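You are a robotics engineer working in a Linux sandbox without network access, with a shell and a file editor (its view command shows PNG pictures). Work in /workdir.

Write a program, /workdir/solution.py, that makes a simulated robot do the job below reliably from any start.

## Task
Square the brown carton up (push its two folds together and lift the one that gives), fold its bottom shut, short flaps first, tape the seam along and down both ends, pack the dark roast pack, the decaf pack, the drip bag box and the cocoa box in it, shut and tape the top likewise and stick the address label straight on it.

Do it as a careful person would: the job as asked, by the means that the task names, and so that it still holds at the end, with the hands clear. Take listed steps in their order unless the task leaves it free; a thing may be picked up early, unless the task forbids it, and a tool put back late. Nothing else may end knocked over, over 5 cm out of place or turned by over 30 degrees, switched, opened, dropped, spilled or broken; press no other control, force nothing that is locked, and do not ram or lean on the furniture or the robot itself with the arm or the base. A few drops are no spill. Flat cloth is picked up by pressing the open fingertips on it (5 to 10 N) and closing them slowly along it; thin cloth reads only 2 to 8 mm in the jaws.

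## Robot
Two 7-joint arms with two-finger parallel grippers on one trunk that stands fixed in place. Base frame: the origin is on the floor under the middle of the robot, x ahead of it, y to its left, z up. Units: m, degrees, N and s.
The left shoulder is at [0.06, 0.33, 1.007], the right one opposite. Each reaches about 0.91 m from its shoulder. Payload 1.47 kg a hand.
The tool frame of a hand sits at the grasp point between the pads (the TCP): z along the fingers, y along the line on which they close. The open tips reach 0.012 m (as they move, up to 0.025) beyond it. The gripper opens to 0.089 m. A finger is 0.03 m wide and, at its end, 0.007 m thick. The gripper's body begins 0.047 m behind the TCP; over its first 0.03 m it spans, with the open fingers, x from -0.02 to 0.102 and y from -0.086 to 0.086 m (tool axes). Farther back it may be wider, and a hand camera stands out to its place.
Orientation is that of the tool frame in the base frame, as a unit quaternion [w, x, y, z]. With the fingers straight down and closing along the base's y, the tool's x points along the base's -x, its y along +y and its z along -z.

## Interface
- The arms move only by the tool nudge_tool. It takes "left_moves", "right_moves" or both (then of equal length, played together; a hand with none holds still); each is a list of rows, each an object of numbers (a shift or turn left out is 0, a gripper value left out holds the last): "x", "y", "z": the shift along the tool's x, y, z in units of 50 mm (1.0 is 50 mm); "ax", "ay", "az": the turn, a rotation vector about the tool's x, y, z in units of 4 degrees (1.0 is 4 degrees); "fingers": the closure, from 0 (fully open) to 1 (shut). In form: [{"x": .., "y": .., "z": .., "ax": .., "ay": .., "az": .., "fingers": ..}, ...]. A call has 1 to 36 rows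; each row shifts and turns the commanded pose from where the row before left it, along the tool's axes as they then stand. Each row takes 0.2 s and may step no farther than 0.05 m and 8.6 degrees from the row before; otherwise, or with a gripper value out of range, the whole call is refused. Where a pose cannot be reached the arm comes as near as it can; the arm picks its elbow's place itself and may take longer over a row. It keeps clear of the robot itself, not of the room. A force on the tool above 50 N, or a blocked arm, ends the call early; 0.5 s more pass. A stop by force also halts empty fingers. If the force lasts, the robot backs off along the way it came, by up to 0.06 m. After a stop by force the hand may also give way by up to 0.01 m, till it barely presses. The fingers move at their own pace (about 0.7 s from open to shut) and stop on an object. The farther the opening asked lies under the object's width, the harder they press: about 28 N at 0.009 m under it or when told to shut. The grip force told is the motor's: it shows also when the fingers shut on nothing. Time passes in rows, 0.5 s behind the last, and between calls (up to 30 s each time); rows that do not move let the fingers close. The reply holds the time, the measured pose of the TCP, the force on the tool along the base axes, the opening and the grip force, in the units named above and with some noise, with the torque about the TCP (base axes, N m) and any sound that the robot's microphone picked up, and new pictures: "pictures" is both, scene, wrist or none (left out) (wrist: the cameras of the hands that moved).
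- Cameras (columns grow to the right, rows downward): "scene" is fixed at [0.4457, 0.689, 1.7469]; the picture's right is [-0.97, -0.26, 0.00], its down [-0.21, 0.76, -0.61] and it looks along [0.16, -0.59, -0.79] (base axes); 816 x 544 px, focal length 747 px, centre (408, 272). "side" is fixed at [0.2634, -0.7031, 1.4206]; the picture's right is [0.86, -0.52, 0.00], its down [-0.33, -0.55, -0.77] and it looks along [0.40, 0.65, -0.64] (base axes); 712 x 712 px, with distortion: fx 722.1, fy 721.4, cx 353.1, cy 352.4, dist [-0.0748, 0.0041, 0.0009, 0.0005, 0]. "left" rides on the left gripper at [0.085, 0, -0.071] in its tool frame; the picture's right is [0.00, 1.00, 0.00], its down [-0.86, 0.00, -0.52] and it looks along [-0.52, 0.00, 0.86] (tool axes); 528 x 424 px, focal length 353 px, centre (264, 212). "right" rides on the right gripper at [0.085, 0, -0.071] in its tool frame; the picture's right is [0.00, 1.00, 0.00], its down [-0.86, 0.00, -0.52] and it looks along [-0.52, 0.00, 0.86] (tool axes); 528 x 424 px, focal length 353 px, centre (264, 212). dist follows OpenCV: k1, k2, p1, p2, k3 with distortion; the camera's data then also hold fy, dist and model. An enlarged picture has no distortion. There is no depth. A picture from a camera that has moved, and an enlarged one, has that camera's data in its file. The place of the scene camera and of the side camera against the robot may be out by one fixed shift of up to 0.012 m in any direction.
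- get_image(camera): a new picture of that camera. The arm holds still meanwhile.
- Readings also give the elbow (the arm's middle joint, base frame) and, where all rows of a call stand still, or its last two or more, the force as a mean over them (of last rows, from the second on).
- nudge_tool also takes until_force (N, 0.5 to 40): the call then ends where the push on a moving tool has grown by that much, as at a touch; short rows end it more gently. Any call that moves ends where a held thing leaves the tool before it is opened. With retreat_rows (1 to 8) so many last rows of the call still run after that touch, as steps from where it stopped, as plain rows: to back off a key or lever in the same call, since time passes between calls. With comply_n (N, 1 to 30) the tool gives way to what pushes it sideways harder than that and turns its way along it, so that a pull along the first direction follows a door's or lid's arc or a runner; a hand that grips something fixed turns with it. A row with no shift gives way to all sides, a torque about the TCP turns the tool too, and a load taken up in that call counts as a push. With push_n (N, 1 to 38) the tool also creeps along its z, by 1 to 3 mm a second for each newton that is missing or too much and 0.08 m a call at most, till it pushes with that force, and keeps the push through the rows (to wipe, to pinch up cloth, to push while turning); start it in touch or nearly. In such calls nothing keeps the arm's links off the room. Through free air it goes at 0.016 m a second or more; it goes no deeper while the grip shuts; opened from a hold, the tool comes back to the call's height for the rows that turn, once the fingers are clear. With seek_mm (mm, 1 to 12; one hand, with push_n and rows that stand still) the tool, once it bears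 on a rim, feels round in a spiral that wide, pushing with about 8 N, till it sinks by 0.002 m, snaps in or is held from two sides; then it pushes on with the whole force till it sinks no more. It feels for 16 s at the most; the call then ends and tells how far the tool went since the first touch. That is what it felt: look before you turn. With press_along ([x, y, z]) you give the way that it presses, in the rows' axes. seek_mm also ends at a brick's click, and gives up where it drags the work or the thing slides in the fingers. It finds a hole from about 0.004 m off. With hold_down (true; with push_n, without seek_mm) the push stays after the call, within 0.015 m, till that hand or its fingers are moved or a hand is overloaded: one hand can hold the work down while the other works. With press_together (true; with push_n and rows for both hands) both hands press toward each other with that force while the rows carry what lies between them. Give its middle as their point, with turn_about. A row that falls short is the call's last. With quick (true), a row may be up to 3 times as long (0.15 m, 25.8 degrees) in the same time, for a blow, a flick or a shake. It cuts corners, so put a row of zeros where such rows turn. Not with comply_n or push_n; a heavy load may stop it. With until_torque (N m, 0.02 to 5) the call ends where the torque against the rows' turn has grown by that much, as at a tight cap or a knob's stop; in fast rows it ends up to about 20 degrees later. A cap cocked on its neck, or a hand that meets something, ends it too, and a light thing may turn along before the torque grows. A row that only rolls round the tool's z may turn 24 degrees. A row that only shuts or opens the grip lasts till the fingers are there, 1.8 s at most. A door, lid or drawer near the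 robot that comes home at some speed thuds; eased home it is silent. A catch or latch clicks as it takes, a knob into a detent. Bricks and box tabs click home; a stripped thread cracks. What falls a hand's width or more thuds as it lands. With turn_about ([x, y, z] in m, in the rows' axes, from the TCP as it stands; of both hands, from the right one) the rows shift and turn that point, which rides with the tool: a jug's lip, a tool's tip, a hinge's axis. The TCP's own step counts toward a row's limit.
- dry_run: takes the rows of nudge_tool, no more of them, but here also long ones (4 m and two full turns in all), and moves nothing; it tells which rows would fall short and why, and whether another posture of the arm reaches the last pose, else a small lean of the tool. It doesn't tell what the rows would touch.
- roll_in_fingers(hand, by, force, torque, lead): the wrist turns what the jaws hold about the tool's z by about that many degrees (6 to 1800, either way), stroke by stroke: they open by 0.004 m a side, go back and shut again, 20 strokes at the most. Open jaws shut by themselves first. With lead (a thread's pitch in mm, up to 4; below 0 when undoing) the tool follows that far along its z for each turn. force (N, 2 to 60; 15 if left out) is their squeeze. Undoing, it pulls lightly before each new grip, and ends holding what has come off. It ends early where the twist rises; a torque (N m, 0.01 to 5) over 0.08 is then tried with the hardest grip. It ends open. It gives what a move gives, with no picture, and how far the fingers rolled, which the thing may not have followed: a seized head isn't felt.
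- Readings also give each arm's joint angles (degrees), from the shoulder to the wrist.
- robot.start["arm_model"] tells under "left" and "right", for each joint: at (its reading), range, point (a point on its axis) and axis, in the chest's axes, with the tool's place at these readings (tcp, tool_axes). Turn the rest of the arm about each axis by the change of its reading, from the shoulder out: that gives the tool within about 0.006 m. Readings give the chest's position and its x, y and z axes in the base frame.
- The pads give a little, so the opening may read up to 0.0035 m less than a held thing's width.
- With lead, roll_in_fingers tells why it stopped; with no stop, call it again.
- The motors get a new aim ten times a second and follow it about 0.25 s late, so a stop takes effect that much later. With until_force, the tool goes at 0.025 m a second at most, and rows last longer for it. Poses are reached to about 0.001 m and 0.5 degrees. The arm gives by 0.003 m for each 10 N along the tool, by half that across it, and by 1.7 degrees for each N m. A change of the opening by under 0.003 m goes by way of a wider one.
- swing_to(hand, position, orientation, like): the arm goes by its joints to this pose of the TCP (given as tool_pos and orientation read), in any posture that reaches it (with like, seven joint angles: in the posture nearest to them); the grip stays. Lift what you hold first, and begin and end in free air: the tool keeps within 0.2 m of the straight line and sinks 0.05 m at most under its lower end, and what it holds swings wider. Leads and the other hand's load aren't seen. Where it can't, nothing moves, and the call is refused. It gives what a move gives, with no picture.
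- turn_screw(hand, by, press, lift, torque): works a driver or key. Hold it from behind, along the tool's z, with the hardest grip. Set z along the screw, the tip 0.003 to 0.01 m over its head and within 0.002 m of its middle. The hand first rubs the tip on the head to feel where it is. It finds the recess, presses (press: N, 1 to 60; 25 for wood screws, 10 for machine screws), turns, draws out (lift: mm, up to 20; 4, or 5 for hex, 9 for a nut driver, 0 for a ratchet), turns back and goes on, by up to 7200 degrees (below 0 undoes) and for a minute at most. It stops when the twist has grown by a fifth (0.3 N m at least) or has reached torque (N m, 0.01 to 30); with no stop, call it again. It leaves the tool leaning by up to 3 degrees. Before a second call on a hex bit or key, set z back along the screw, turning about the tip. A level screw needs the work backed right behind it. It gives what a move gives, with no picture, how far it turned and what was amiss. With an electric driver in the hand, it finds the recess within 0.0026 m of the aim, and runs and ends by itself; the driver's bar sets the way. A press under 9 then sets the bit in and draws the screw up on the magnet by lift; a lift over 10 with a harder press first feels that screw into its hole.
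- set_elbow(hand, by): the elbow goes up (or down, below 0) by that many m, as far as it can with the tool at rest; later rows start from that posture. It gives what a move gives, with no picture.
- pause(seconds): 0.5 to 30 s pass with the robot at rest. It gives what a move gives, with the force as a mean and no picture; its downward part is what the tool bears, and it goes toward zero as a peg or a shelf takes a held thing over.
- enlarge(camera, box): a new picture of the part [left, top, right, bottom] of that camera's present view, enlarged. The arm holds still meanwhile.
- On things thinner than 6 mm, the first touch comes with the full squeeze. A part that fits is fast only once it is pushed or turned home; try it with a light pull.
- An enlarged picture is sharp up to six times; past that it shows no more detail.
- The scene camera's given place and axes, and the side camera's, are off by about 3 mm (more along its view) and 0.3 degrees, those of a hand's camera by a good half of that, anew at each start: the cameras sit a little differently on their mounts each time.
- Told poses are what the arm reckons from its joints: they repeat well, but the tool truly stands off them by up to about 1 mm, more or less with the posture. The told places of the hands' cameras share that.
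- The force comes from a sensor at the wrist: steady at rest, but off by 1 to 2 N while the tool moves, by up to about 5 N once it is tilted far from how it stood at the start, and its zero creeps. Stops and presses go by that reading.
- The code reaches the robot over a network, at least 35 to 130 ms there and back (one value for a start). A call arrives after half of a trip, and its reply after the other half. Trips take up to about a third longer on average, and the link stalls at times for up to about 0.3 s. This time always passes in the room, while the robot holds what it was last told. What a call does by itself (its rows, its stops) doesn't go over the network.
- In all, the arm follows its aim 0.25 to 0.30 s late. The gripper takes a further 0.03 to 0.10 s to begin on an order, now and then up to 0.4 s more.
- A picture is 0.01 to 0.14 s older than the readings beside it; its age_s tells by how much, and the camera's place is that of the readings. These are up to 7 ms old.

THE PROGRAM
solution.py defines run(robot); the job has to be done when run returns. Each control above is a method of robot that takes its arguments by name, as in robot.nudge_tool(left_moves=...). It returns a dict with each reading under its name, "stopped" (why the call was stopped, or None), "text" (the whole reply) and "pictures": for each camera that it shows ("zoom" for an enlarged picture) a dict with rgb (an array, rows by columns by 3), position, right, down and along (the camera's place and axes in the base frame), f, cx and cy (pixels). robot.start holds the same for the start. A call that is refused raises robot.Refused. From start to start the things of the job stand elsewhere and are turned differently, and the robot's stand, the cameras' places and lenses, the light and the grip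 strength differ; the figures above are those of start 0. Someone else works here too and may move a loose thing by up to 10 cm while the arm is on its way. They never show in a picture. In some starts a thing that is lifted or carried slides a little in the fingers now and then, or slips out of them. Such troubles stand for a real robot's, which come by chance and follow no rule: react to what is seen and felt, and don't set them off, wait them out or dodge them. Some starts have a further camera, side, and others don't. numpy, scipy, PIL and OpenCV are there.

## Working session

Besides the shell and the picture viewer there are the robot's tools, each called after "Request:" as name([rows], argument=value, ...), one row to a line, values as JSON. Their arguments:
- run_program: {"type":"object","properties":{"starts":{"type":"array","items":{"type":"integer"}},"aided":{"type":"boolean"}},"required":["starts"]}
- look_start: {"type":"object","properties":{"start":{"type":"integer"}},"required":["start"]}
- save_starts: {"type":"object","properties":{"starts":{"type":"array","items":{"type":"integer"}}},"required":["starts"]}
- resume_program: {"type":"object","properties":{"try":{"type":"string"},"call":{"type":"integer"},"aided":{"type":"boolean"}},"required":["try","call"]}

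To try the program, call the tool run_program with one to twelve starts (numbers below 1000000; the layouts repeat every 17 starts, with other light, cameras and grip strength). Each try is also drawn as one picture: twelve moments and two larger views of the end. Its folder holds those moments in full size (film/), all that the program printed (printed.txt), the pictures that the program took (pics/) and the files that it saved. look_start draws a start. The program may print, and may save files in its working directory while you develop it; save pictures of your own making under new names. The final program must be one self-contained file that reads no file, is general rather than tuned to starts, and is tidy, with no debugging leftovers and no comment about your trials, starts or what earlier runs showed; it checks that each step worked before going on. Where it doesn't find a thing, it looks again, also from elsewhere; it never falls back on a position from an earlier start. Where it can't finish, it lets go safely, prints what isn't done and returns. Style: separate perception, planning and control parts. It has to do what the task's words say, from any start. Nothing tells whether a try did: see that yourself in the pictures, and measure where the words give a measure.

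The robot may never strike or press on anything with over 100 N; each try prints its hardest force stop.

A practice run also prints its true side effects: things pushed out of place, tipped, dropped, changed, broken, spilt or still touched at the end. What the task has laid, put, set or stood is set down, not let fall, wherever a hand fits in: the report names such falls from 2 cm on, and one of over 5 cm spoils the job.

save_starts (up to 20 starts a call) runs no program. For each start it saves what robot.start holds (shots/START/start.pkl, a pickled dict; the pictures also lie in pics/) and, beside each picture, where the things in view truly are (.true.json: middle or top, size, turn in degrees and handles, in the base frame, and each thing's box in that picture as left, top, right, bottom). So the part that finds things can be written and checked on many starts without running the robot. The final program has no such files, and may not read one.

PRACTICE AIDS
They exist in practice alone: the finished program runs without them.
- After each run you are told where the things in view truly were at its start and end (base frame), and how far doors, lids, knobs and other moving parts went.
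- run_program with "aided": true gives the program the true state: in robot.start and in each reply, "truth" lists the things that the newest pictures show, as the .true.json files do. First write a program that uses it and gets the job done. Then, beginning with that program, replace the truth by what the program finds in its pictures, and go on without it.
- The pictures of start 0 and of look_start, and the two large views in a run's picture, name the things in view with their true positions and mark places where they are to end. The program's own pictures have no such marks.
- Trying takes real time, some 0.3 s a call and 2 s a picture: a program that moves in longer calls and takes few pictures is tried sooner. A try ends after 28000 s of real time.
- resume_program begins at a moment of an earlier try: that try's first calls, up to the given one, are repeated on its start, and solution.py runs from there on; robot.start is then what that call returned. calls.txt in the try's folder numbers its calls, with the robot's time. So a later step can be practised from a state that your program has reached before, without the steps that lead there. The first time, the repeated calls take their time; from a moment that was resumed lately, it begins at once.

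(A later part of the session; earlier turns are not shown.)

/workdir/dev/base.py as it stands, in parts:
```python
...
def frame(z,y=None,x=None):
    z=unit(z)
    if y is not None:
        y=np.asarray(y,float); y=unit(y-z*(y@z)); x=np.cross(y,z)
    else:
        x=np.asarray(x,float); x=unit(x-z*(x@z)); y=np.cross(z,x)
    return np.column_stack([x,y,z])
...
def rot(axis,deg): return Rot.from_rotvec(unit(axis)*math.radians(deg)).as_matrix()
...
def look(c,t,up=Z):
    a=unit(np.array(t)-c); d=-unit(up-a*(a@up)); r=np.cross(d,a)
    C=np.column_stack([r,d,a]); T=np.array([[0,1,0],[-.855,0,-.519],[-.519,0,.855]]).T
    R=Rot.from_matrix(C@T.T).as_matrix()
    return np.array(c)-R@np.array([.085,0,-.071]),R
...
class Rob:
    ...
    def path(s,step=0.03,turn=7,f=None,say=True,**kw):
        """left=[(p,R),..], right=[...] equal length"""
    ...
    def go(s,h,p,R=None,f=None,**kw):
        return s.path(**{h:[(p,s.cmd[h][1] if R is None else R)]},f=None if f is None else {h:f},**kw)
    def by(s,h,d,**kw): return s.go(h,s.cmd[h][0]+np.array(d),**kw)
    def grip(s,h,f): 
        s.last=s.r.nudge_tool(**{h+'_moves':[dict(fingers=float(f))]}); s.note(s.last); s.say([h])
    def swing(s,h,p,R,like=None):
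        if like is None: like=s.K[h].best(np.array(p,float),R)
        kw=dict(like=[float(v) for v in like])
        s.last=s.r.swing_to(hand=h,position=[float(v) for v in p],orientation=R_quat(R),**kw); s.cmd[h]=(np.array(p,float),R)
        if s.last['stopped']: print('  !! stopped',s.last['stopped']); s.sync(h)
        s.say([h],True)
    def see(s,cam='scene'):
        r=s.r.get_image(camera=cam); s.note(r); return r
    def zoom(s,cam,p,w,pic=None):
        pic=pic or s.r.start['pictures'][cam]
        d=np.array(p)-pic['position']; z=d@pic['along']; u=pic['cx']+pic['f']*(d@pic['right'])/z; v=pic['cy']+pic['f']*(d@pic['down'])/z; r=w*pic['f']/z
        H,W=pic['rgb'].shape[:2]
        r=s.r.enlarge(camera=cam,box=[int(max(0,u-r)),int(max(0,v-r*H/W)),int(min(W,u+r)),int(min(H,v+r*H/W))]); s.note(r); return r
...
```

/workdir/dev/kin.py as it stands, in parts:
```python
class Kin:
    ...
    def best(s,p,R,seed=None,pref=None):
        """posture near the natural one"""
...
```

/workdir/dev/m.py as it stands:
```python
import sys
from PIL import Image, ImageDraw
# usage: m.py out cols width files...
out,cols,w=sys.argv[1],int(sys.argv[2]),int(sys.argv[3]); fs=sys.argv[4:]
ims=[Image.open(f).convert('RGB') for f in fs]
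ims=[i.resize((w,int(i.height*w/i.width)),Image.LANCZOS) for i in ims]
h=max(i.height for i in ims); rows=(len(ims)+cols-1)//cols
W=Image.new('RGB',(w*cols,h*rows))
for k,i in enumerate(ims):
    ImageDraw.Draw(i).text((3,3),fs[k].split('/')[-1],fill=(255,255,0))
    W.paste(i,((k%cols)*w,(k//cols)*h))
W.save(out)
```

```bash
cd /workdir; ls runs/016_start7/pics; cat runs/016_start7/pics/003_right.json 2>/dev/null | head -30
cat > dev/rect.py <<'EOF'
import json,numpy as np,cv2,math
from PIL import Image
def load(f):
    j=json.load(open(f[:-4]+'.json')); p={k:(np.array(v,float) if isinstance(v,list) and k in('position','right','down','along','dist') else v) for k,v in j.items()}
    p['rgb']=np.array(Image.open(f).convert('RGB')); return p
def proj(p,P):
    d=np.asarray(P,float)-p['position']; z=d@p['along']
    return np.stack([p['cx']+p['f']*(d@p['right'])/z,p['cy']+p['f']*(d@p['down'])/z],-1)
def rect(p,o,a,b,ra,rb,res=0.0004,grid=0.01):
    """plane through o; a = picture right, b = picture up"""
    A=np.arange(ra[0],ra[1],res); B=np.arange(rb[1],rb[0],-res)
    P=np.array(o)+A[None,:,None]*np.array(a)+B[:,None,None]*np.array(b)
    uv=proj(p,P).astype(np.float32)-0.5
    im=cv2.remap(p['rgb'],uv[...,0],uv[...,1],cv2.INTER_CUBIC)
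    im=(255*(im/255.)**0.7).astype(np.uint8)
    if grid:
        for k in range(math.ceil(ra[0]/grid),int(ra[1]/grid)+1):
            x=int((k*grid-ra[0])/res)
            for l in range(math.ceil(rb[0]/grid),int(rb[1]/grid)+1):
                y=int((rb[1]-l*grid)/res); cv2.circle(im,(x,y),1,(0,255,255) if k%5==0 or l%5==0 else (255,255,255),-1)
            if k%2==0: cv2.putText(im,'%d'%round(k*grid*1000),(x-12,12),0,0.38,(255,255,0),1)
        for l in range(math.ceil(rb[0]/grid),int(rb[1]/grid)+1):
            if l%2==0: cv2.putText(im,'%d'%round(l*grid*1000),(2,int((rb[1]-l*grid)/res)+4),0,0.38,(255,255,0),1)
    return im
EOF
python3 - <<'EOF'
import sys,glob; sys.path.insert(0,'dev')
from rect import *
fs=sorted(f for f in glob.glob('runs/016_start7/pics/*_right.png') if '000' not in f)
a=math.radians(-2); ex=np.array([math.cos(a),math.sin(a),0]); ey=np.array([-ex[1],ex[0],0])
ims=[rect(load(f),[0.679,-0.435,z],ex,ey,(-.18,.18),(-.08,.08),res=0.0005) for f,z in zip(fs,(0.796,0.796,0.796,0.782))]
Image.fromarray(np.vstack([np.hstack(ims[:2]),np.hstack(ims[2:])])).save('v/a.png')
EOF
```

```text
000_left.json
000_left.png
000_right.json
000_right.png
000_scene.json
000_scene.png
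000_side.json
000_side.png
004_right.json
004_right.png
006_right.json
006_right.png
008_right.json
008_right.png
010_right.json
010_right.png
```

View /workdir/v/a.png

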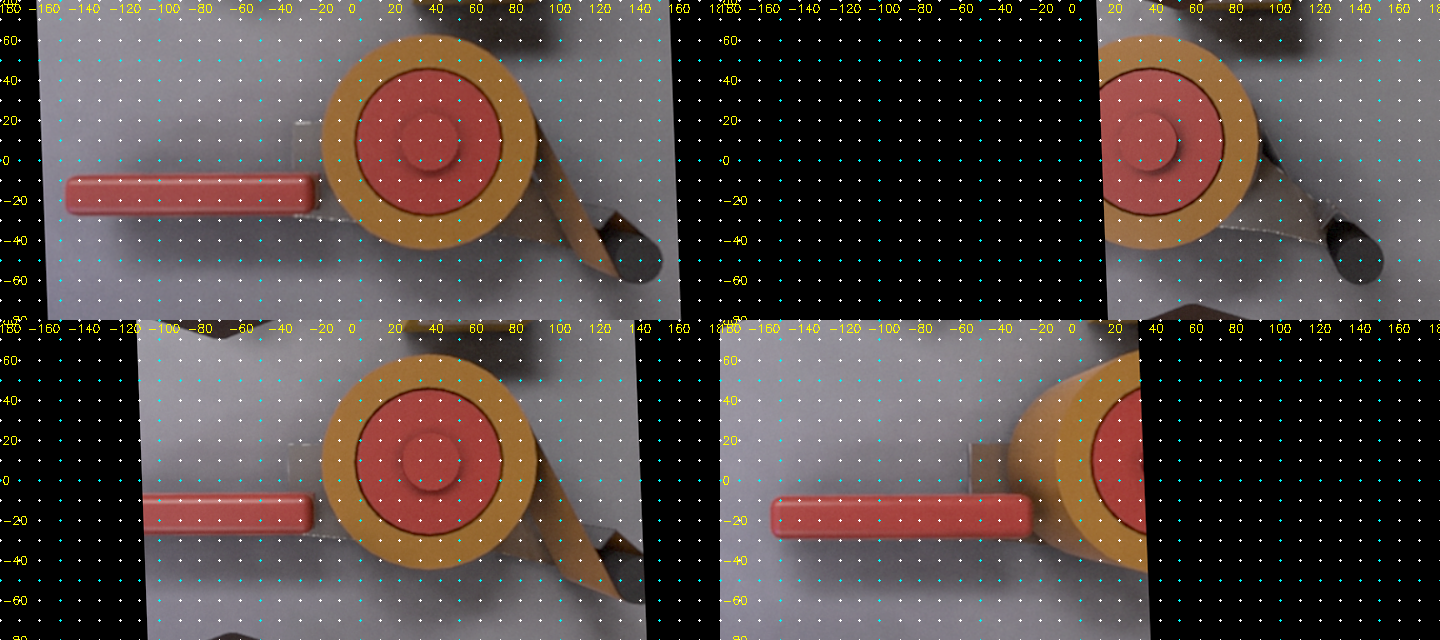

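```bash
cd /workdir
cat > dev/e8.py <<'EOF'
def run(robot):
    b=Rob(robot)
    for x,y in ((0.82,-0.47),):
        p,R=look(np.array([x,y,0.95]),[x+.001,y,0.76],up=X); b.go('right',p+0.04*Z,R); b.go('right',p,R); pic=b.see('right')['pictures']['right']; b.zoom('right',[x,y,0.79],0.05,pic)
    g=np.array([0.679,-0.435,0.769]); G=rot(Z,-2); R=frame(-Z,x=G[:,0]); p=g+G@np.array([-.045,-.0175,0.006])
    b.go('right',p+0.12*Z,R,f=0.4); b.go('right',p,R,step=0.015); b.grip('right',1); print(b.last['right_finger_force'])
    b.go('right',p+0.02*Z,step=0.005); b.go('right',p+0.15*Z,step=0.02,pictures='wrist'); print(b.T['red tape gun'],b.last['right_wrist_torque'])
    b.go('right',[0.55,-0.3,1.1]); 
    R=frame(Y,x=-Z); print(b.K['right'].best(np.array([0.68,-0.05,1.0]),R))
    b.showq=True
    b.go('right',[0.62,-0.15,1.1],R,turn=5,pictures='both'); print(b.T['red tape gun'],b.last['right_wrist_torque'])
EOF
cd dev; cat base.py kin.py e8.py > ../solution.py
```

```text
(no output)
```

Request:
resume_program(try="016_start7", call=3, aided=true)

```text
start 7: the program ran to its end; ended at 25 s after 11 calls; force stops 0; side effects: parcel gun is still touched; picture: runs/017_start7/film.png
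truly, at the start (base frame, m): brown carton middle [0.655, 0.1, 0.742], turned -90.0 degrees; dark roast pack middle [0.588, 0.28, 0.762], turned -95.0 degrees; brown carton inside top [0.605, 0.099, 0.838], turned -90.0 degrees; decaf pack middle [0.587, -0.27, 0.762], turned -26.0 degrees; drip bag box middle [0.876, 0.254, 0.76], turned -134.0 degrees; cocoa box middle [0.754, -0.317, 0.761], turned -1.0 degrees; address label middle [0.636, 0.43, 0.815], turned -94.0 degrees; brown carton back bottom flap middle [0.551, -0.091, 0.752], turned to 0.0 degrees (shut 90.0, open 0.0); brown carton right bottom flap middle [0.555, -0.106, 0.745], turned to -0.0 degrees (shut 90.0, open 0.0); brown carton back wall middle [0.655, -0.09, 0.752], turned to 178.0 degrees (shut 90.0, open 0.0); brown carton right wall middle [0.655, -0.106, 0.745], turned to 2.0 degrees (shut 90.0, open 0.0); brown carton front bottom flap middle [0.551, 0.099, 0.742], turned to 0.0 degrees (shut 90.0, open 0.0); brown carton left bottom flap middle [0.555, 0.114, 0.749], turned to 0.0 degrees (shut 90.0, open 0.0); brown carton left wall middle [0.654, 0.115, 0.749], turned to 2.0 degrees (shut 90.0, open 0.0); brown carton back top flap middle [0.759, -0.09, 0.752], turned to 0.0 degrees (shut 90.0, open 0.0); brown carton right top flap middle [0.755, -0.105, 0.745], turned to -0.0 degrees (shut 90.0, open 0.0)
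truly, at the end (base frame, m): brown carton middle [0.655, 0.1, 0.742], turned -90.0 degrees; dark roast pack middle [0.588, 0.28, 0.762], turned -95.0 degrees; brown carton inside top [0.605, 0.099, 0.838], turned -90.0 degrees; decaf pack middle [0.587, -0.27, 0.762], turned -26.0 degrees; drip bag box middle [0.876, 0.254, 0.76], turned -134.0 degrees; cocoa box middle [0.754, -0.317, 0.761], turned -1.0 degrees; address label middle [0.636, 0.43, 0.815], turned -94.0 degrees; red tape gun middle [0.637, -0.122, 1.052], turned 89.0 degrees; brown carton back wall middle [0.655, -0.09, 0.752], turned to 178.0 degrees (shut 90.0, open 0.0); brown carton left bottom flap middle [0.555, 0.114, 0.749], turned to 0.0 degrees (shut 90.0, open 0.0); brown carton back bottom flap middle [0.551, -0.091, 0.752], turned to 0.0 degrees (shut 90.0, open 0.0); brown carton right bottom flap middle [0.555, -0.106, 0.745], turned to -0.0 degrees (shut 90.0, open 0.0); brown carton front bottom flap middle [0.551, 0.099, 0.742], turned to 0.0 degrees (shut 90.0, open 0.0); brown carton back top flap middle [0.759, -0.09, 0.752], turned to 0.0 degrees (shut 90.0, open 0.0); brown carton left wall middle [0.654, 0.115, 0.749], turned to 2.0 degrees (shut 90.0, open 0.0); label feeder middle [0.664, 0.429, 0.777], turned -94.0 degrees
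truly, parts that move: brown carton back bottom flap turns from 90 (shut) to 0 (open) degrees: 0 at the start, 0 to 0 on the way, 0 at the end; brown carton right bottom flap turns from 90 (shut) to 0 (open) degrees: -0 at the start, -0 to -0 on the way, -0 at the end; brown carton back wall turns from 90 (shut) to 0 (open) degrees: 178 at the start, 178 to 178 on the way, 178 at the end; brown carton right wall turns from 90 (shut) to 0 (open) degrees: 2 at the start, 2 to 2 on the way, 2 at the end; brown carton front bottom flap turns from 90 (shut) to 0 (open) degrees: 0 at the start, 0 to 0 on the way, 0 at the end; brown carton left bottom flap turns from 90 (shut) to 0 (open) degrees: 0 at the start, 0 to 0 on the way, 0 at the end; brown carton left wall turns from 90 (shut) to 0 (open) degrees: 2 at the start, 2 to 2 on the way, 2 at the end; brown carton back top flap turns from 90 (shut) to 0 (open) degrees: 0 at the start, 0 to 0 on the way, 0 at the end
t7.7/2 r [785 -470 886] e[0.4 0.3 0.5] 0.2 F[-0.1 0.2 0.2] w88.8
t8.7/3 r [785 -470 846] e[0.1 -0.3 0.6] 0.2 F[0.0 0.2 -0.4] w88.8
t10.6/6 r [633 -451 895] e[-0.0 -0.3 0.1] 0.6 F[0.0 -0.1 0.1] w52.9
t12.8/8 r [635 -450 775] e[1.2 0.5 -0.1] 0.6 F[-0.2 -0.1 0.4] w52.9
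t14.0/9 r [634 -450 774] e[0.7 0.4 -0.5] 0.5 F[-1.2 -0.6 0.6] w22.1
21.0
t15.4/12 r [633 -450 794] e[-0.2 0.5 -1.3] 0.4 F[0.2 0.1 -4.4] w22.1
t17.4/16 r [633 -451 925] e[-0.1 -0.2 0.2] 0.4 F[0.0 -0.1 -4.0] w22.1
{'name': 'red tape gun', 'centre': [0.68, -0.435, 0.89], 'size': [0.307, 0.125, 0.058], 'yaw': -2.0, 'tilt': 42, 'foot_top_z': [0.765, 1.015], 'handles': [[0.61, -0.45, 0.953]], 'clock': 17.4} [-0.06, 0.27, 0.0]
t19.8/20 r [549 -300 1099] e[-1.3 -0.3 -0.7] 0.4 F[-0.1 0.0 -4.2] w22.1
[-5.5122 43.6002 13.0503 83.4818 85.154  81.4602 53.7149]
t25.3/31 r [619 -150 1100] e[-0.6 -0.5 -0.5] 0.6 F[0.2 -0.9 -3.7] w22.1 q[-7 24 -0 98 86 96 58]
{'name': 'red tape gun', 'centre': [0.637, -0.121, 1.052], 'size': [0.307, 0.125, 0.058], 'yaw': 89.0, 'tilt': 124, 'foot_top_z': [0.908, 1.195], 'handles': [[0.619, -0.173, 1.129]], 'clock': 25.3} [-0.25, 0.12, 0.08]
```

```bash
cd /workdir; cat runs/017_start7/calls.txt | tail -9; ls runs/017_start7/pics | grep png
cat > dev/e8.py <<'EOF'
def run(robot):
    b=Rob(robot)
    for f in (0.80,0.85,0.9,0.95,0.98,0.995,1):
        b.last=robot.nudge_tool(right_moves=[dict(fingers=f),{}]); print(f,b.last['right_width'],b.last['right_finger_force'])
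    b.last=robot.nudge_tool(right_moves=[dict(fingers=0.98),{}])
    p=b.cmd['right'][0]
    b.go('right',p+0.02*Z,step=0.005); b.go('right',p+0.15*Z,step=0.02,pictures='wrist'); print(b.T['red tape gun'],b.last['right_wrist_torque'],b.last['right_finger_force'])
EOF
cd dev; cat base.py kin.py e8.py > ../solution.py; cd ..; python3 dev/m.py v/a.png 2 700 runs/017_start7/pics/*zoom.png runs/017_start7/film/09*.png
```

```text
6 8.7 s get_image
7 8.8 s enlarge
8 10.6 s nudge_tool
9 12.8 s nudge_tool
10 14.0 s nudge_tool
11 15.4 s nudge_tool
12 17.4 s nudge_tool
13 19.8 s nudge_tool
14 25.3 s nudge_tool
004_right.png
007_right.png
008_zoom.png
014_right.png
017_right.png
017_scene.png
```

View /workdir/v/a.png

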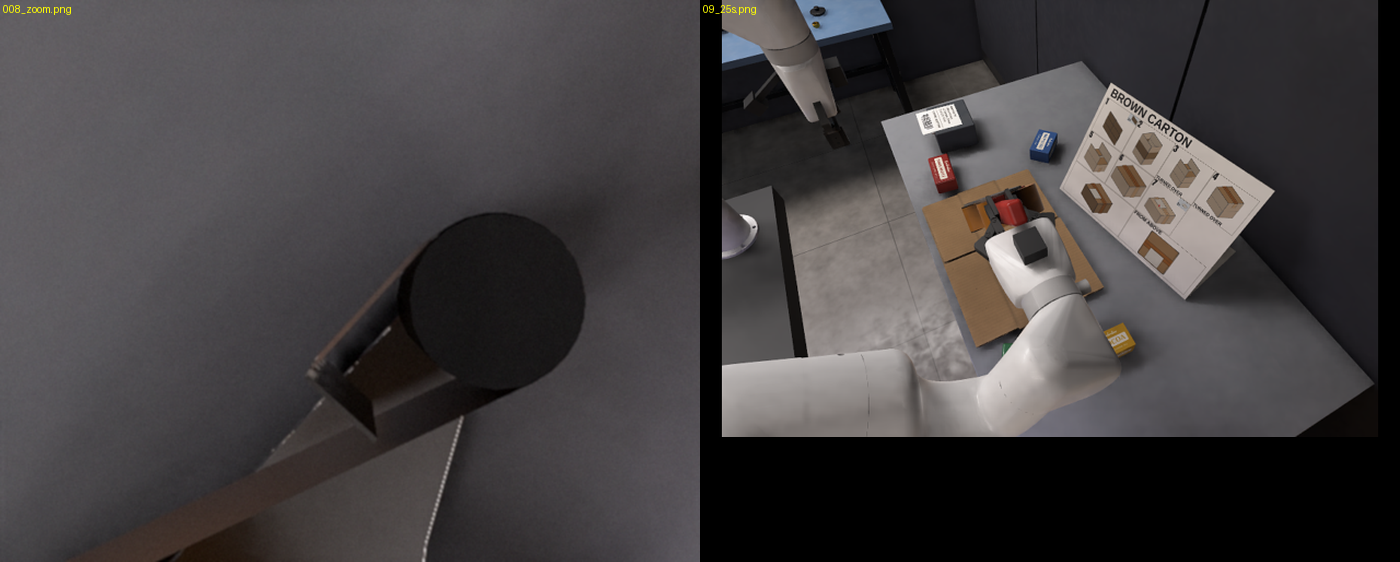

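Request:
resume_program(try="017_start7", call=9, aided=true)

```text
start 7: the program ran to its end; ended at 25 s after 10 calls; force stops 0; side effects: parcel gun is still touched; picture: runs/018_start7/film.png
truly, at the start (base frame, m): brown carton middle [0.655, 0.1, 0.742], turned -90.0 degrees; dark roast pack middle [0.588, 0.28, 0.762], turned -95.0 degrees; brown carton inside top [0.605, 0.099, 0.838], turned -90.0 degrees; decaf pack middle [0.587, -0.27, 0.762], turned -26.0 degrees; drip bag box middle [0.876, 0.254, 0.76], turned -134.0 degrees; cocoa box middle [0.754, -0.317, 0.761], turned -1.0 degrees; address label middle [0.636, 0.43, 0.815], turned -94.0 degrees; brown carton back bottom flap middle [0.551, -0.091, 0.752], turned to 0.0 degrees (shut 90.0, open 0.0); brown carton right bottom flap middle [0.555, -0.106, 0.745], turned to -0.0 degrees (shut 90.0, open 0.0); brown carton back wall middle [0.655, -0.09, 0.752], turned to 178.0 degrees (shut 90.0, open 0.0); brown carton right wall middle [0.655, -0.106, 0.745], turned to 2.0 degrees (shut 90.0, open 0.0); brown carton front bottom flap middle [0.551, 0.099, 0.742], turned to 0.0 degrees (shut 90.0, open 0.0); brown carton left bottom flap middle [0.555, 0.114, 0.749], turned to 0.0 degrees (shut 90.0, open 0.0); brown carton left wall middle [0.654, 0.115, 0.749], turned to 2.0 degrees (shut 90.0, open 0.0); brown carton back top flap middle [0.759, -0.09, 0.752], turned to 0.0 degrees (shut 90.0, open 0.0); brown carton right top flap middle [0.755, -0.105, 0.745], turned to -0.0 degrees (shut 90.0, open 0.0)
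truly, at the end (base frame, m): brown carton middle [0.655, 0.1, 0.742], turned -90.0 degrees; dark roast pack middle [0.588, 0.28, 0.762], turned -95.0 degrees; brown carton inside top [0.605, 0.099, 0.838], turned -90.0 degrees; decaf pack middle [0.587, -0.27, 0.762], turned -26.0 degrees; drip bag box middle [0.876, 0.254, 0.76], turned -134.0 degrees; cocoa box middle [0.754, -0.317, 0.761], turned -1.0 degrees; address label middle [0.636, 0.43, 0.815], turned -94.0 degrees; red tape gun middle [0.681, -0.435, 0.89], turned -2.0 degrees; brown carton left bottom flap middle [0.555, 0.114, 0.749], turned to 0.0 degrees (shut 90.0, open 0.0); brown carton front bottom flap middle [0.551, 0.099, 0.742], turned to 0.0 degrees (shut 90.0, open 0.0); brown carton right wall middle [0.655, -0.106, 0.745], turned to 2.0 degrees (shut 90.0, open 0.0); brown carton right bottom flap middle [0.555, -0.106, 0.745], turned to -0.0 degrees (shut 90.0, open 0.0); brown carton back wall middle [0.655, -0.09, 0.752], turned to 178.0 degrees (shut 90.0, open 0.0); brown carton left wall middle [0.654, 0.115, 0.749], turned to 2.0 degrees (shut 90.0, open 0.0); brown carton back bottom flap middle [0.551, -0.091, 0.752], turned to 0.0 degrees (shut 90.0, open 0.0); brown carton right top flap middle [0.755, -0.105, 0.745], turned to -0.0 degrees (shut 90.0, open 0.0)
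truly, parts that move: brown carton back bottom flap turns from 90 (shut) to 0 (open) degrees: 0 at the start, 0 to 0 on the way, 0 at the end; brown carton right bottom flap turns from 90 (shut) to 0 (open) degrees: -0 at the start, -0 to -0 on the way, -0 at the end; brown carton back wall turns from 90 (shut) to 0 (open) degrees: 178 at the start, 178 to 178 on the way, 178 at the end; brown carton right wall turns from 90 (shut) to 0 (open) degrees: 2 at the start, 2 to 2 on the way, 2 at the end; brown carton front bottom flap turns from 90 (shut) to 0 (open) degrees: 0 at the start, 0 to 0 on the way, 0 at the end; brown carton left bottom flap turns from 90 (shut) to 0 (open) degrees: 0 at the start, 0 to 0 on the way, 0 at the end; brown carton left wall turns from 90 (shut) to 0 (open) degrees: 2 at the start, 2 to 2 on the way, 2 at the end; brown carton back top flap turns from 90 (shut) to 0 (open) degrees: 0 at the start, 0 to 0 on the way, 0 at the end
0.8 0.0221 9.9
0.85 0.0221 21.0
0.9 0.0221 21.0
0.95 0.0221 20.6
0.98 0.0221 20.3
0.995 0.0221 20.8
1 0.0221 20.5
t23.1/13 r [633 -451 795] e[-1.0 -0.3 0.1] 0.4 F[-0.3 0.0 -3.1] w22.1
t25.1/17 r [634 -451 924] e[-0.9 -0.3 -0.3] 0.3 F[-0.3 -0.1 -4.4] w22.1
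{'name': 'red tape gun', 'centre': [0.681, -0.435, 0.89], 'size': [0.307, 0.125, 0.058], 'yaw': -2.0, 'tilt': 41, 'foot_top_z': [0.767, 1.014], 'handles': [[0.61, -0.45, 0.952]], 'clock': 25.1} [-0.06, 0.24, -0.01] 20.8
```

```bash
cd /workdir
cat > dev/e9.py <<'EOF'
def run(robot):
    b=Rob(robot); R=frame(Y,x=-Z); RL=frame(-Y,x=Z)
    b.go('right',[0.62,-0.26,1.1],R)
    b.swing('left',[0.61,0.2,1.0],RL); b.go('left',[0.61,-0.065+0.0245,0.97],RL,f=1)
    b.go('right',[0.62,-0.10,1.1],R,step=0.01); b.go('right',[0.62,-0.13,1.1],R,pictures='both'); print(b.T['red tape gun'])
    p,Rl=look(np.array([0.66,0.13,0.95]),[0.66,-0.1,0.77]); b.by('left',[0,0.15,0.05]); b.go('left',p+0.0*Y,Rl); b.see('left'); b.see('right')
    b.go('right',[0.72,-0.13,0.99],R); print(b.T['red tape gun'])
    b.go('right',[0.72,-0.13,0.93],R,until_force=8,step=0.004); b.see('left'); print(b.T['red tape gun'],b.last['text'][:100])
    for i in range(4):
        b.by('right',[-0.02,0,0],step=0.004); print(b.last['right_wrist_torque'])
    b.see('left'); b.see('scene')
    print([k for k in b.T])
EOF
cd dev; cat base.py kin.py e9.py > ../solution.py
```

```text
(no output)
```

Request:
resume_program(try="017_start7", call=14, aided=true)

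```text
start 7: the program ran to its end; ended at 55 s after 18 calls; force stops 0; side effects: parcel gun is still touched; picture: runs/019_start7/film.png
truly, at the start (base frame, m): brown carton middle [0.655, 0.1, 0.742], turned -90.0 degrees; dark roast pack middle [0.588, 0.28, 0.762], turned -95.0 degrees; brown carton inside top [0.605, 0.099, 0.838], turned -90.0 degrees; decaf pack middle [0.587, -0.27, 0.762], turned -26.0 degrees; drip bag box middle [0.876, 0.254, 0.76], turned -134.0 degrees; cocoa box middle [0.754, -0.317, 0.761], turned -1.0 degrees; address label middle [0.636, 0.43, 0.815], turned -94.0 degrees; brown carton back bottom flap middle [0.551, -0.091, 0.752], turned to 0.0 degrees (shut 90.0, open 0.0); brown carton right bottom flap middle [0.555, -0.106, 0.745], turned to -0.0 degrees (shut 90.0, open 0.0); brown carton back wall middle [0.655, -0.09, 0.752], turned to 178.0 degrees (shut 90.0, open 0.0); brown carton right wall middle [0.655, -0.106, 0.745], turned to 2.0 degrees (shut 90.0, open 0.0); brown carton front bottom flap middle [0.551, 0.099, 0.742], turned to 0.0 degrees (shut 90.0, open 0.0); brown carton left bottom flap middle [0.555, 0.114, 0.749], turned to 0.0 degrees (shut 90.0, open 0.0); brown carton left wall middle [0.654, 0.115, 0.749], turned to 2.0 degrees (shut 90.0, open 0.0); brown carton back top flap middle [0.759, -0.09, 0.752], turned to 0.0 degrees (shut 90.0, open 0.0); brown carton right top flap middle [0.755, -0.105, 0.745], turned to -0.0 degrees (shut 90.0, open 0.0)
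truly, at the end (base frame, m): brown carton middle [0.655, 0.099, 0.746], turned -90.0 degrees; dark roast pack middle [0.588, 0.28, 0.762], turned -95.0 degrees; brown carton inside top [0.605, 0.096, 0.842], turned -90.0 degrees; decaf pack middle [0.587, -0.27, 0.762], turned -26.0 degrees; drip bag box middle [0.876, 0.254, 0.76], turned -134.0 degrees; cocoa box middle [0.754, -0.317, 0.761], turned -1.0 degrees; address label middle [0.636, 0.43, 0.815], turned -94.0 degrees; red tape gun middle [0.656, -0.12, 0.903], turned 109.0 degrees; brown carton left wall middle [0.654, 0.114, 0.753], turned to 2.0 degrees (shut 90.0, open 0.0); brown carton left top flap middle [0.754, 0.115, 0.753], turned to 0.0 degrees (shut 90.0, open 0.0); brown carton front top flap middle [0.758, 0.1, 0.746], turned to -0.0 degrees (shut 90.0, open 0.0); brown carton left bottom flap middle [0.555, 0.114, 0.753], turned to 0.0 degrees (shut 90.0, open 0.0); brown carton front bottom flap middle [0.551, 0.099, 0.746], turned to -0.0 degrees (shut 90.0, open 0.0); brown carton back wall middle [0.655, -0.091, 0.749], turned to 178.0 degrees (shut 90.0, open 0.0); brown carton back top flap middle [0.759, -0.09, 0.749], turned to 0.0 degrees (shut 90.0, open 0.0); brown carton back bottom flap middle [0.551, -0.091, 0.749], turned to 0.0 degrees (shut 90.0, open 0.0)
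truly, parts that move: brown carton back bottom flap turns from 90 (shut) to 0 (open) degrees: 0 at the start, 0 to 0 on the way, 0 at the end; brown carton right bottom flap turns from 90 (shut) to 0 (open) degrees: -0 at the start, -0 to -0 on the way, -0 at the end; brown carton back wall turns from 90 (shut) to 0 (open) degrees: 178 at the start, 178 to 178 on the way, 178 at the end; brown carton right wall turns from 90 (shut) to 0 (open) degrees: 2 at the start, 2 to 2 on the way, 2 at the end; brown carton front bottom flap turns from 90 (shut) to 0 (open) degrees: 0 at the start, 0 to 0 on the way, -0 at the end; brown carton left bottom flap turns from 90 (shut) to 0 (open) degrees: 0 at the start, 0 to 0 on the way, 0 at the end; brown carton left wall turns from 90 (shut) to 0 (open) degrees: 2 at the start, 2 to 2 on the way, 2 at the end; brown carton back top flap turns from 90 (shut) to 0 (open) degrees: 0 at the start, 0 to 0 on the way, 0 at the end
t26.7/2 r [620 -260 1099] e[-0.2 -0.2 -0.6] 0.4 F[0.9 -0.8 -3.8] w22.1
t29.7/5 l [610 200 1000] e[-0.2 -0.4 0.2] 0.2 F[-0.6 -0.3 -0.3] w88.8 q[-19 33 7 100 79 97 -133]
t32.3/8 l [610 -41 970] e[-0.1 -0.2 0.2] 0.2 F[0.1 -0.1 -0.4] w0.0
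t36.1/12 r [621 -102 1101] e[0.8 -2.5 0.6] 0.4 F[1.1 -5.2 -2.0] w22.1
t37.0/15 r [620 -130 1100] e[-0.4 0.5 0.0] 0.8 F[0.9 -0.9 -3.7] w22.1
{'name': 'red tape gun', 'centre': [0.636, -0.121, 1.052], 'size': [0.307, 0.125, 0.058], 'yaw': 100.0, 'tilt': 92, 'foot_top_z': [0.897, 1.207], 'handles': [[0.62, -0.124, 1.146]], 'clock': 37.0}
t39.6/18 l [610 109 1020] e[-0.3 -0.6 -0.4] 0.0 F[-0.1 0.4 -0.7] w0.0
t42.2/21 l [660 70 858] e[-0.1 0.1 0.4] 0.3 F[-0.2 -0.1 -0.5] w0.0
t44.8/25 r [719 -130 991] e[-0.8 0.1 1.0] 0.5 F[0.8 -0.9 -3.7] w22.1
{'name': 'red tape gun', 'centre': [0.736, -0.121, 0.943], 'size': [0.307, 0.125, 0.058], 'yaw': 104.0, 'tilt': 92, 'foot_top_z': [0.788, 1.098], 'handles': [[0.719, -0.124, 1.036]], 'clock': 44.8}
  !! stopped in row 13 (right hand): the force on the tool changed by as much as was asked; the
t47.9/29 r [720 -130 951] e[0.0 0.0 0.0] 0.0 F[0.6 -0.9 -1.9] w22.1
{'name': 'red tape gun', 'centre': [0.736, -0.121, 0.903], 'size': [0.307, 0.125, 0.058], 'yaw': 110.0, 'tilt': 92, 'foot_top_z': [0.748, 1.058], 'handles': [[0.72, -0.124, 0.997]], 'clock': None} clock: 47.9
left_tool_pos: [0.6599, 0.0695, 0.8576]
left_orientation: [-0.47, -0.527, 0.529, -0.471]
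t49.6/33 r [699 -130 951] e[-0.2 -0.6 0.2] 0.2 F[1.1 -0.8 -2.0] w22.1
[-0.07, 0.11, 0.14]
t51.3/35 r [680 -130 952] e[0.1 -0.3 0.5] 0.2 F[0.8 -0.7 -3.4] w22.1
[-0.1, 0.08, 0.13]
t53.7/38 r [660 -129 951] e[-0.1 0.3 0.2] 0.2 F[0.8 -1.0 -2.3] w22.1
[-0.08, 0.11, 0.12]
t55.3/41 r [639 -129 951] e[-0.3 0.4 0.1] 0.2 F[1.0 -1.1 0.0] w22.1
[-0.06, 0.17, 0.11]
['brown carton', 'dark roast pack', 'inside', 'decaf pack', 'drip bag box', 'cocoa box', 'address label', 'red tape gun', 'back wall', 'left bottom flap', 'back bottom flap', 'right bottom flap', 'front bottom flap', 'back top flap', 'left wall', 'label feeder', 'front top flap', 'left top flap']
```

```bash
cd /workdir; ls runs/019_start7/pics | grep png; cat runs/019_start7/calls.txt | tail -18; python3 dev/m.py v/a.png 3 528 $(ls runs/019_start7/pics/*.png | tail -6)
```

```text
019_right.png
019_scene.png
025_right.png
025_scene.png
029_left.png
030_right.png
034_left.png
040_left.png
041_scene.png
15 26.7 s nudge_tool
16 29.7 s swing_to
17 32.3 s nudge_tool
18 36.1 s nudge_tool
19 37.0 s nudge_tool
20 39.6 s nudge_tool
21 42.2 s nudge_tool
22 42.3 s get_image
23 42.4 s get_image
24 44.8 s nudge_tool
25 47.9 s nudge_tool
26 48.0 s get_image
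27 49.6 s nudge_tool
28 51.3 s nudge_tool
29 53.7 s nudge_tool
30 55.3 s nudge_tool
31 55.4 s get_image
32 55.5 s get_image
```

View /workdir/v/a.png

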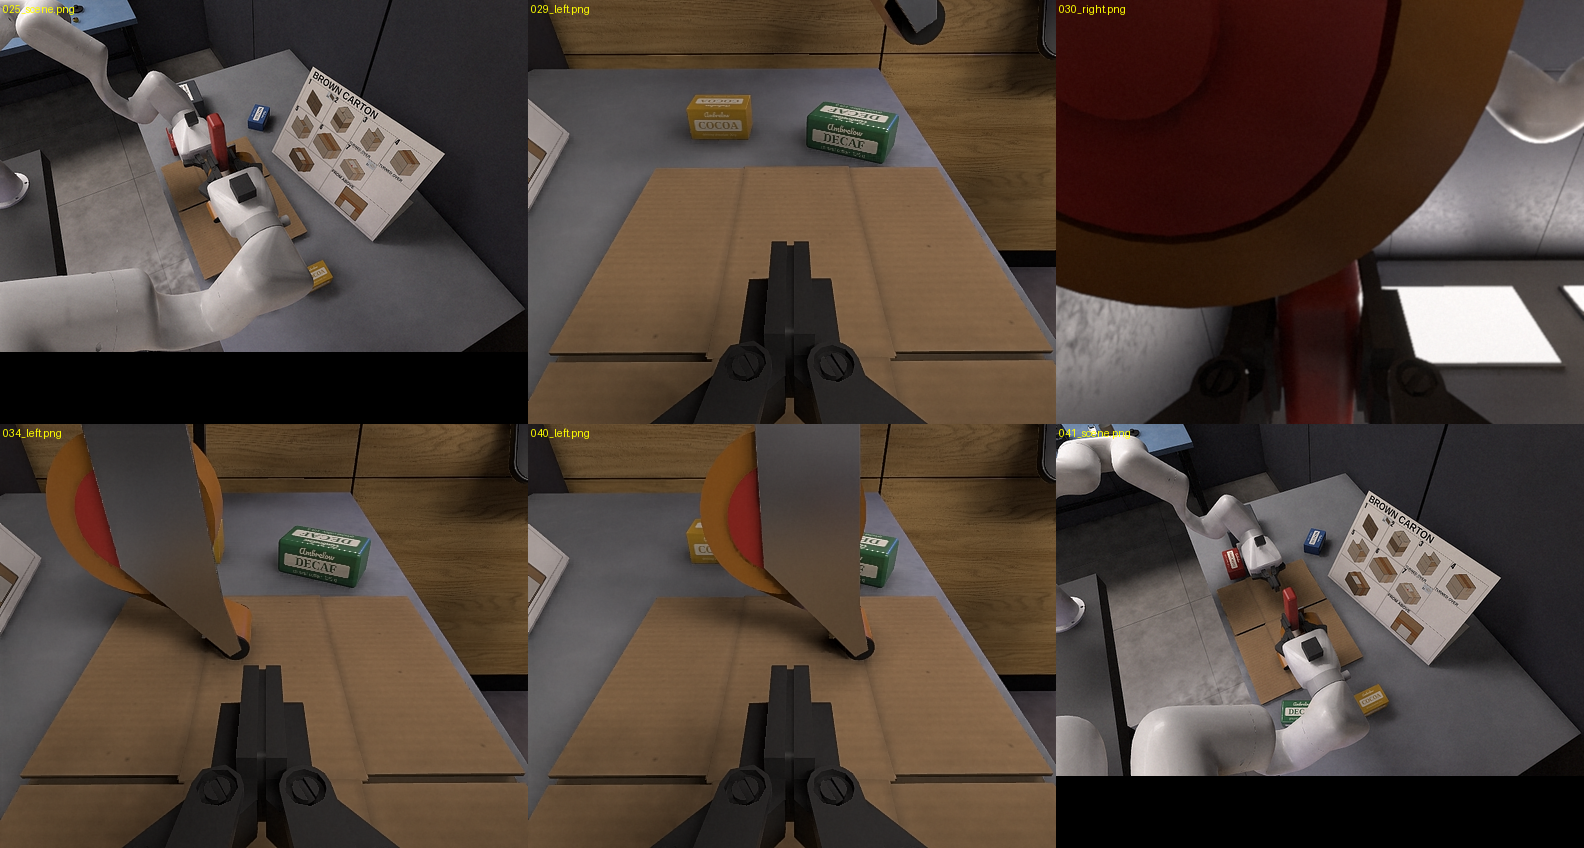

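```bash
cd /workdir; cat > dev/e9.py <<'EOF'
def run(robot):
    b=Rob(robot)
    for dz in (4,4,5):
        b.by('right',[0,0,-dz/1000],step=0.002); 
        b.by('right',[-0.015,0,0],step=0.004); print(b.last['right_wrist_torque']); b.by('right',[-0.015,0,0],step=0.004); print(b.last['right_wrist_torque']); b.see('left')
    b.by('right',[0,0,0.04],step=0.004); print(b.last['right_wrist_torque']); b.see('left')
    print(b.T['red tape gun'],[k for k in b.T][16:])
EOF
cd dev; cat base.py kin.py e9.py > ../solution.py
```

```text
(no output)
```

Request:
resume_program(try="019_start7", call=26, aided=true)

```text
start 7: the program ran to its end; ended at 63 s after 14 calls; force stops 0; side effects: parcel gun is still touched; picture: runs/020_start7/film.png
truly, at the start (base frame, m): brown carton middle [0.655, 0.1, 0.742], turned -90.0 degrees; dark roast pack middle [0.588, 0.28, 0.762], turned -95.0 degrees; brown carton inside top [0.605, 0.099, 0.838], turned -90.0 degrees; decaf pack middle [0.587, -0.27, 0.762], turned -26.0 degrees; drip bag box middle [0.876, 0.254, 0.76], turned -134.0 degrees; cocoa box middle [0.754, -0.317, 0.761], turned -1.0 degrees; address label middle [0.636, 0.43, 0.815], turned -94.0 degrees; brown carton back bottom flap middle [0.551, -0.091, 0.752], turned to 0.0 degrees (shut 90.0, open 0.0); brown carton right bottom flap middle [0.555, -0.106, 0.745], turned to -0.0 degrees (shut 90.0, open 0.0); brown carton back wall middle [0.655, -0.09, 0.752], turned to 178.0 degrees (shut 90.0, open 0.0); brown carton right wall middle [0.655, -0.106, 0.745], turned to 2.0 degrees (shut 90.0, open 0.0); brown carton front bottom flap middle [0.551, 0.099, 0.742], turned to 0.0 degrees (shut 90.0, open 0.0); brown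 carton left bottom flap middle [0.555, 0.114, 0.749], turned to 0.0 degrees (shut 90.0, open 0.0); brown carton left wall middle [0.654, 0.115, 0.749], turned to 2.0 degrees (shut 90.0, open 0.0); brown carton back top flap middle [0.759, -0.09, 0.752], turned to 0.0 degrees (shut 90.0, open 0.0); brown carton right top flap middle [0.755, -0.105, 0.745], turned to -0.0 degrees (shut 90.0, open 0.0)
truly, at the end (base frame, m): brown carton middle [0.655, 0.1, 0.742], turned -90.0 degrees; dark roast pack middle [0.588, 0.28, 0.762], turned -95.0 degrees; brown carton inside top [0.605, 0.099, 0.838], turned -90.0 degrees; decaf pack middle [0.587, -0.27, 0.762], turned -26.0 degrees; drip bag box middle [0.876, 0.254, 0.76], turned -134.0 degrees; cocoa box middle [0.754, -0.317, 0.761], turned -1.0 degrees; address label middle [0.636, 0.43, 0.815], turned -94.0 degrees; red tape gun middle [0.647, -0.122, 0.93], turned 114.0 degrees; brown carton left wall middle [0.654, 0.115, 0.749], turned to 2.0 degrees (shut 90.0, open 0.0); brown carton left top flap middle [0.754, 0.115, 0.749], turned to 0.0 degrees (shut 90.0, open 0.0); brown carton front top flap middle [0.758, 0.1, 0.742], turned to -0.0 degrees (shut 90.0, open 0.0); brown carton left bottom flap middle [0.555, 0.114, 0.749], turned to 0.0 degrees (shut 90.0, open 0.0); brown carton front bottom flap middle [0.551, 0.099, 0.742], turned to -0.0 degrees (shut 90.0, open 0.0); brown carton back wall middle [0.655, -0.09, 0.752], turned to 178.0 degrees (shut 90.0, open 0.0); brown carton back top flap middle [0.759, -0.09, 0.752], turned to 0.0 degrees (shut 90.0, open 0.0); brown carton back bottom flap middle [0.551, -0.091, 0.752], turned to 0.3 degrees (shut 90.0, open 0.0)
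truly, parts that move: brown carton back bottom flap turns from 90 (shut) to 0 (open) degrees: 0 at the start, 0 to 0.3 on the way, 0.3 at the end; brown carton right bottom flap turns from 90 (shut) to 0 (open) degrees: -0 at the start, -0 to -0 on the way, -0 at the end; brown carton back wall turns from 90 (shut) to 0 (open) degrees: 178 at the start, 178 to 178 on the way, 178 at the end; brown carton right wall turns from 90 (shut) to 0 (open) degrees: 2 at the start, 2 to 2 on the way, 2 at the end; brown carton front bottom flap turns from 90 (shut) to 0 (open) degrees: 0 at the start, 0 to 0 on the way, -0 at the end; brown carton left bottom flap turns from 90 (shut) to 0 (open) degrees: 0 at the start, 0 to 0 on the way, 0 at the end; brown carton left wall turns from 90 (shut) to 0 (open) degrees: 2 at the start, 2 to 2 on the way, 2 at the end; brown carton back top flap turns from 90 (shut) to 0 (open) degrees: 0 at the start, 0 to 0 on the way, 0 at the end
t49.0/2 r [720 -130 951] e[0.3 0.0 3.9] 0.0 F[0.8 -1.4 4.0] w22.1
t50.4/4 r [705 -129 951] e[0.1 0.4 3.9] 0.3 F[1.5 -1.2 3.6] w22.1
[-0.09, 0.19, 0.12]
t51.8/7 r [690 -129 951] e[0.6 0.4 4.1] 0.3 F[1.4 -1.1 4.0] w22.1
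[-0.07, 0.2, 0.11]
t52.9/10 r [690 -129 951] e[0.8 0.6 8.0] 0.3 F[1.5 -2.0 9.9] w22.1
t54.2/12 r [676 -129 951] e[1.4 0.7 8.0] 0.6 F[2.1 -0.8 8.8] w22.1
[-0.03, 0.25, 0.13]
t55.6/15 r [661 -128 951] e[1.7 1.1 8.0] 0.4 F[2.1 -1.4 10.0] w22.1
[-0.09, 0.28, 0.11]
t56.9/18 r [662 -129 951] e[2.2 1.0 12.7] 0.6 F[2.1 -1.5 16.8] w22.1
t58.3/21 r [647 -128 951] e[2.8 1.7 12.8] 0.8 F[2.9 -1.4 16.9] w22.1
[0.05, 0.37, 0.11]
t59.7/24 r [633 -128 951] e[3.2 1.5 12.8] 0.9 F[2.4 -1.4 17.3] w22.1
[0.02, 0.46, 0.1]
t63.2/31 r [630 -130 978] e[0.6 -0.4 -0.4] 0.2 F[0.5 -0.7 -3.7] w22.1
[-0.07, 0.08, 0.08]
{'name': 'red tape gun', 'centre': [0.647, -0.122, 0.93], 'size': [0.307, 0.125, 0.058], 'yaw': 114.0, 'tilt': 91, 'foot_top_z': [0.775, 1.085], 'handles': [[0.631, -0.124, 1.024]], 'clock': None} []
```

```bash
cd /workdir; python3 dev/m.py v/a.png 2 528 $(ls runs/020_start7/pics/*.png | tail -4)
```

```text
(no output)
```

View /workdir/v/a.png

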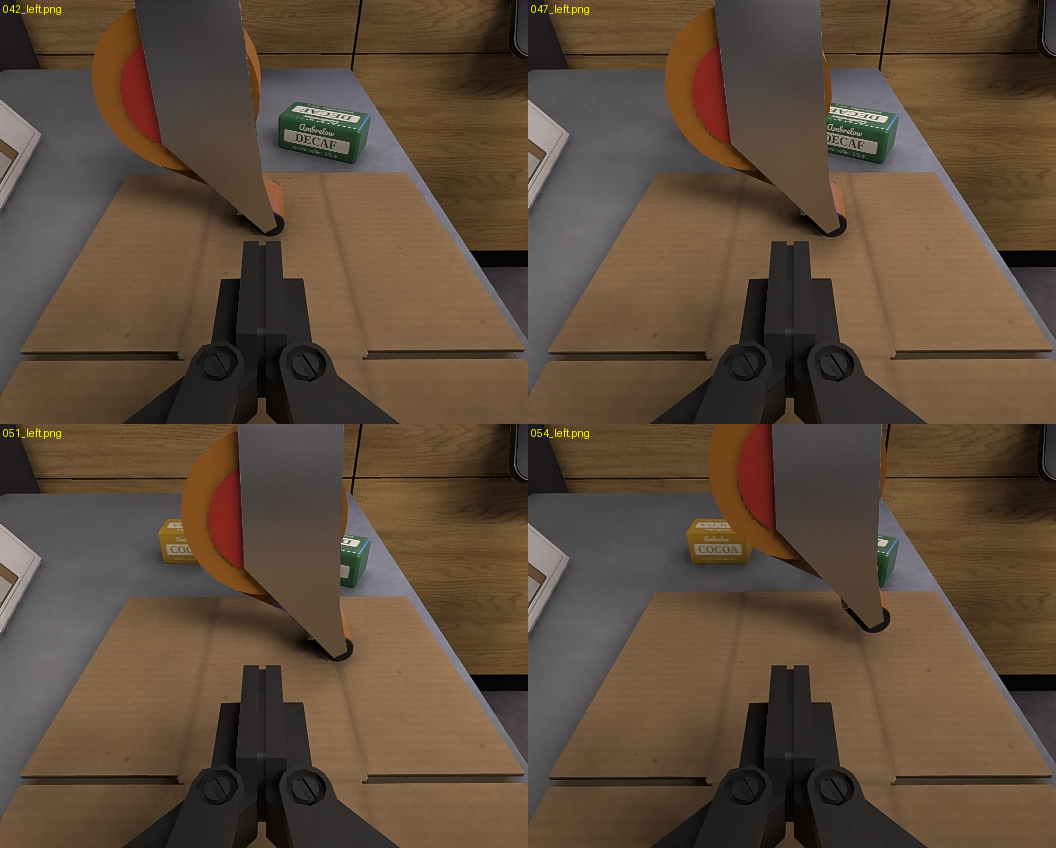

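```bash
cd /workdir
cat > dev/lay.py <<'EOF'
import json,glob,math,numpy as np,cv2
from PIL import Image
def things(s):
    T={}
    for f in sorted(glob.glob(f'/workdir/shots/{s}/pics/*.true.json')):
        for t in json.load(open(f))['things']: T.setdefault(t['name'],t)
    return T
if __name__=='__main__':
    ims=[]
    for s in range(17):
        T=things(s); im=np.full((230,390,3),255,np.uint8)
        px=lambda P:np.c_[(0.6-P[:,1])*300,(1.1-P[:,0])*300].round().astype(np.int32)
        def box(c,yaw,a0,a1,b0,b1,col,th=1):
            u=np.array([math.cos(math.radians(yaw)),math.sin(math.radians(yaw))]); v=np.array([-u[1],u[0]])
            P=np.array([np.array(c[:2])+a*u+b*v for a,b in((a0,b0),(a1,b0),(a1,b1),(a0,b1))])
            cv2.fillPoly(im,[px(P)],col) if th<0 else cv2.polylines(im,[px(P)],True,col,th)
        c=T['brown carton']; box(c['centre'],c['yaw'],-.11,.30,-.15,.15,(200,170,120),-1); box(c['centre'],c['yaw'],-.11,.30,-.055,.055,(0,0,0))
        for n,col in(('dark roast pack',(200,0,0)),('decaf pack',(0,150,0)),('drip bag box',(0,0,220)),('cocoa box',(230,200,0)),('label feeder',(60,60,60)),('address label',(190,190,190)),('red tape gun',(255,120,120))):
            if n in T: t=T[n]; a,b=t['size'][0]/2,t['size'][1]/2; box(t['centre'],t['yaw'],-a,a,-b,b,col,-1)
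        for x in(.5,.6,.7,.8,.9): cv2.line(im,(0,int((1.1-x)*300)),(8,int((1.1-x)*300)),(0,0,0))
        cv2.line(im,(0,183),(390,183),(0,0,0)); cv2.line(im,(180,183),(180,200),(0,0,0)); cv2.rectangle(im,(0,0),(389,229),(0,0,0))
        cv2.putText(im,str(s),(5,20),0,.6,(0,0,0),2); ims.append(im[:215])
    ims+=[ims[0]*0]*3
    Image.fromarray(np.vstack([np.hstack(ims[i:i+4]) for i in range(0,20,4)])).save('/workdir/v/a.png')
EOF
python3 dev/lay.py
```

```text
(no output)
```

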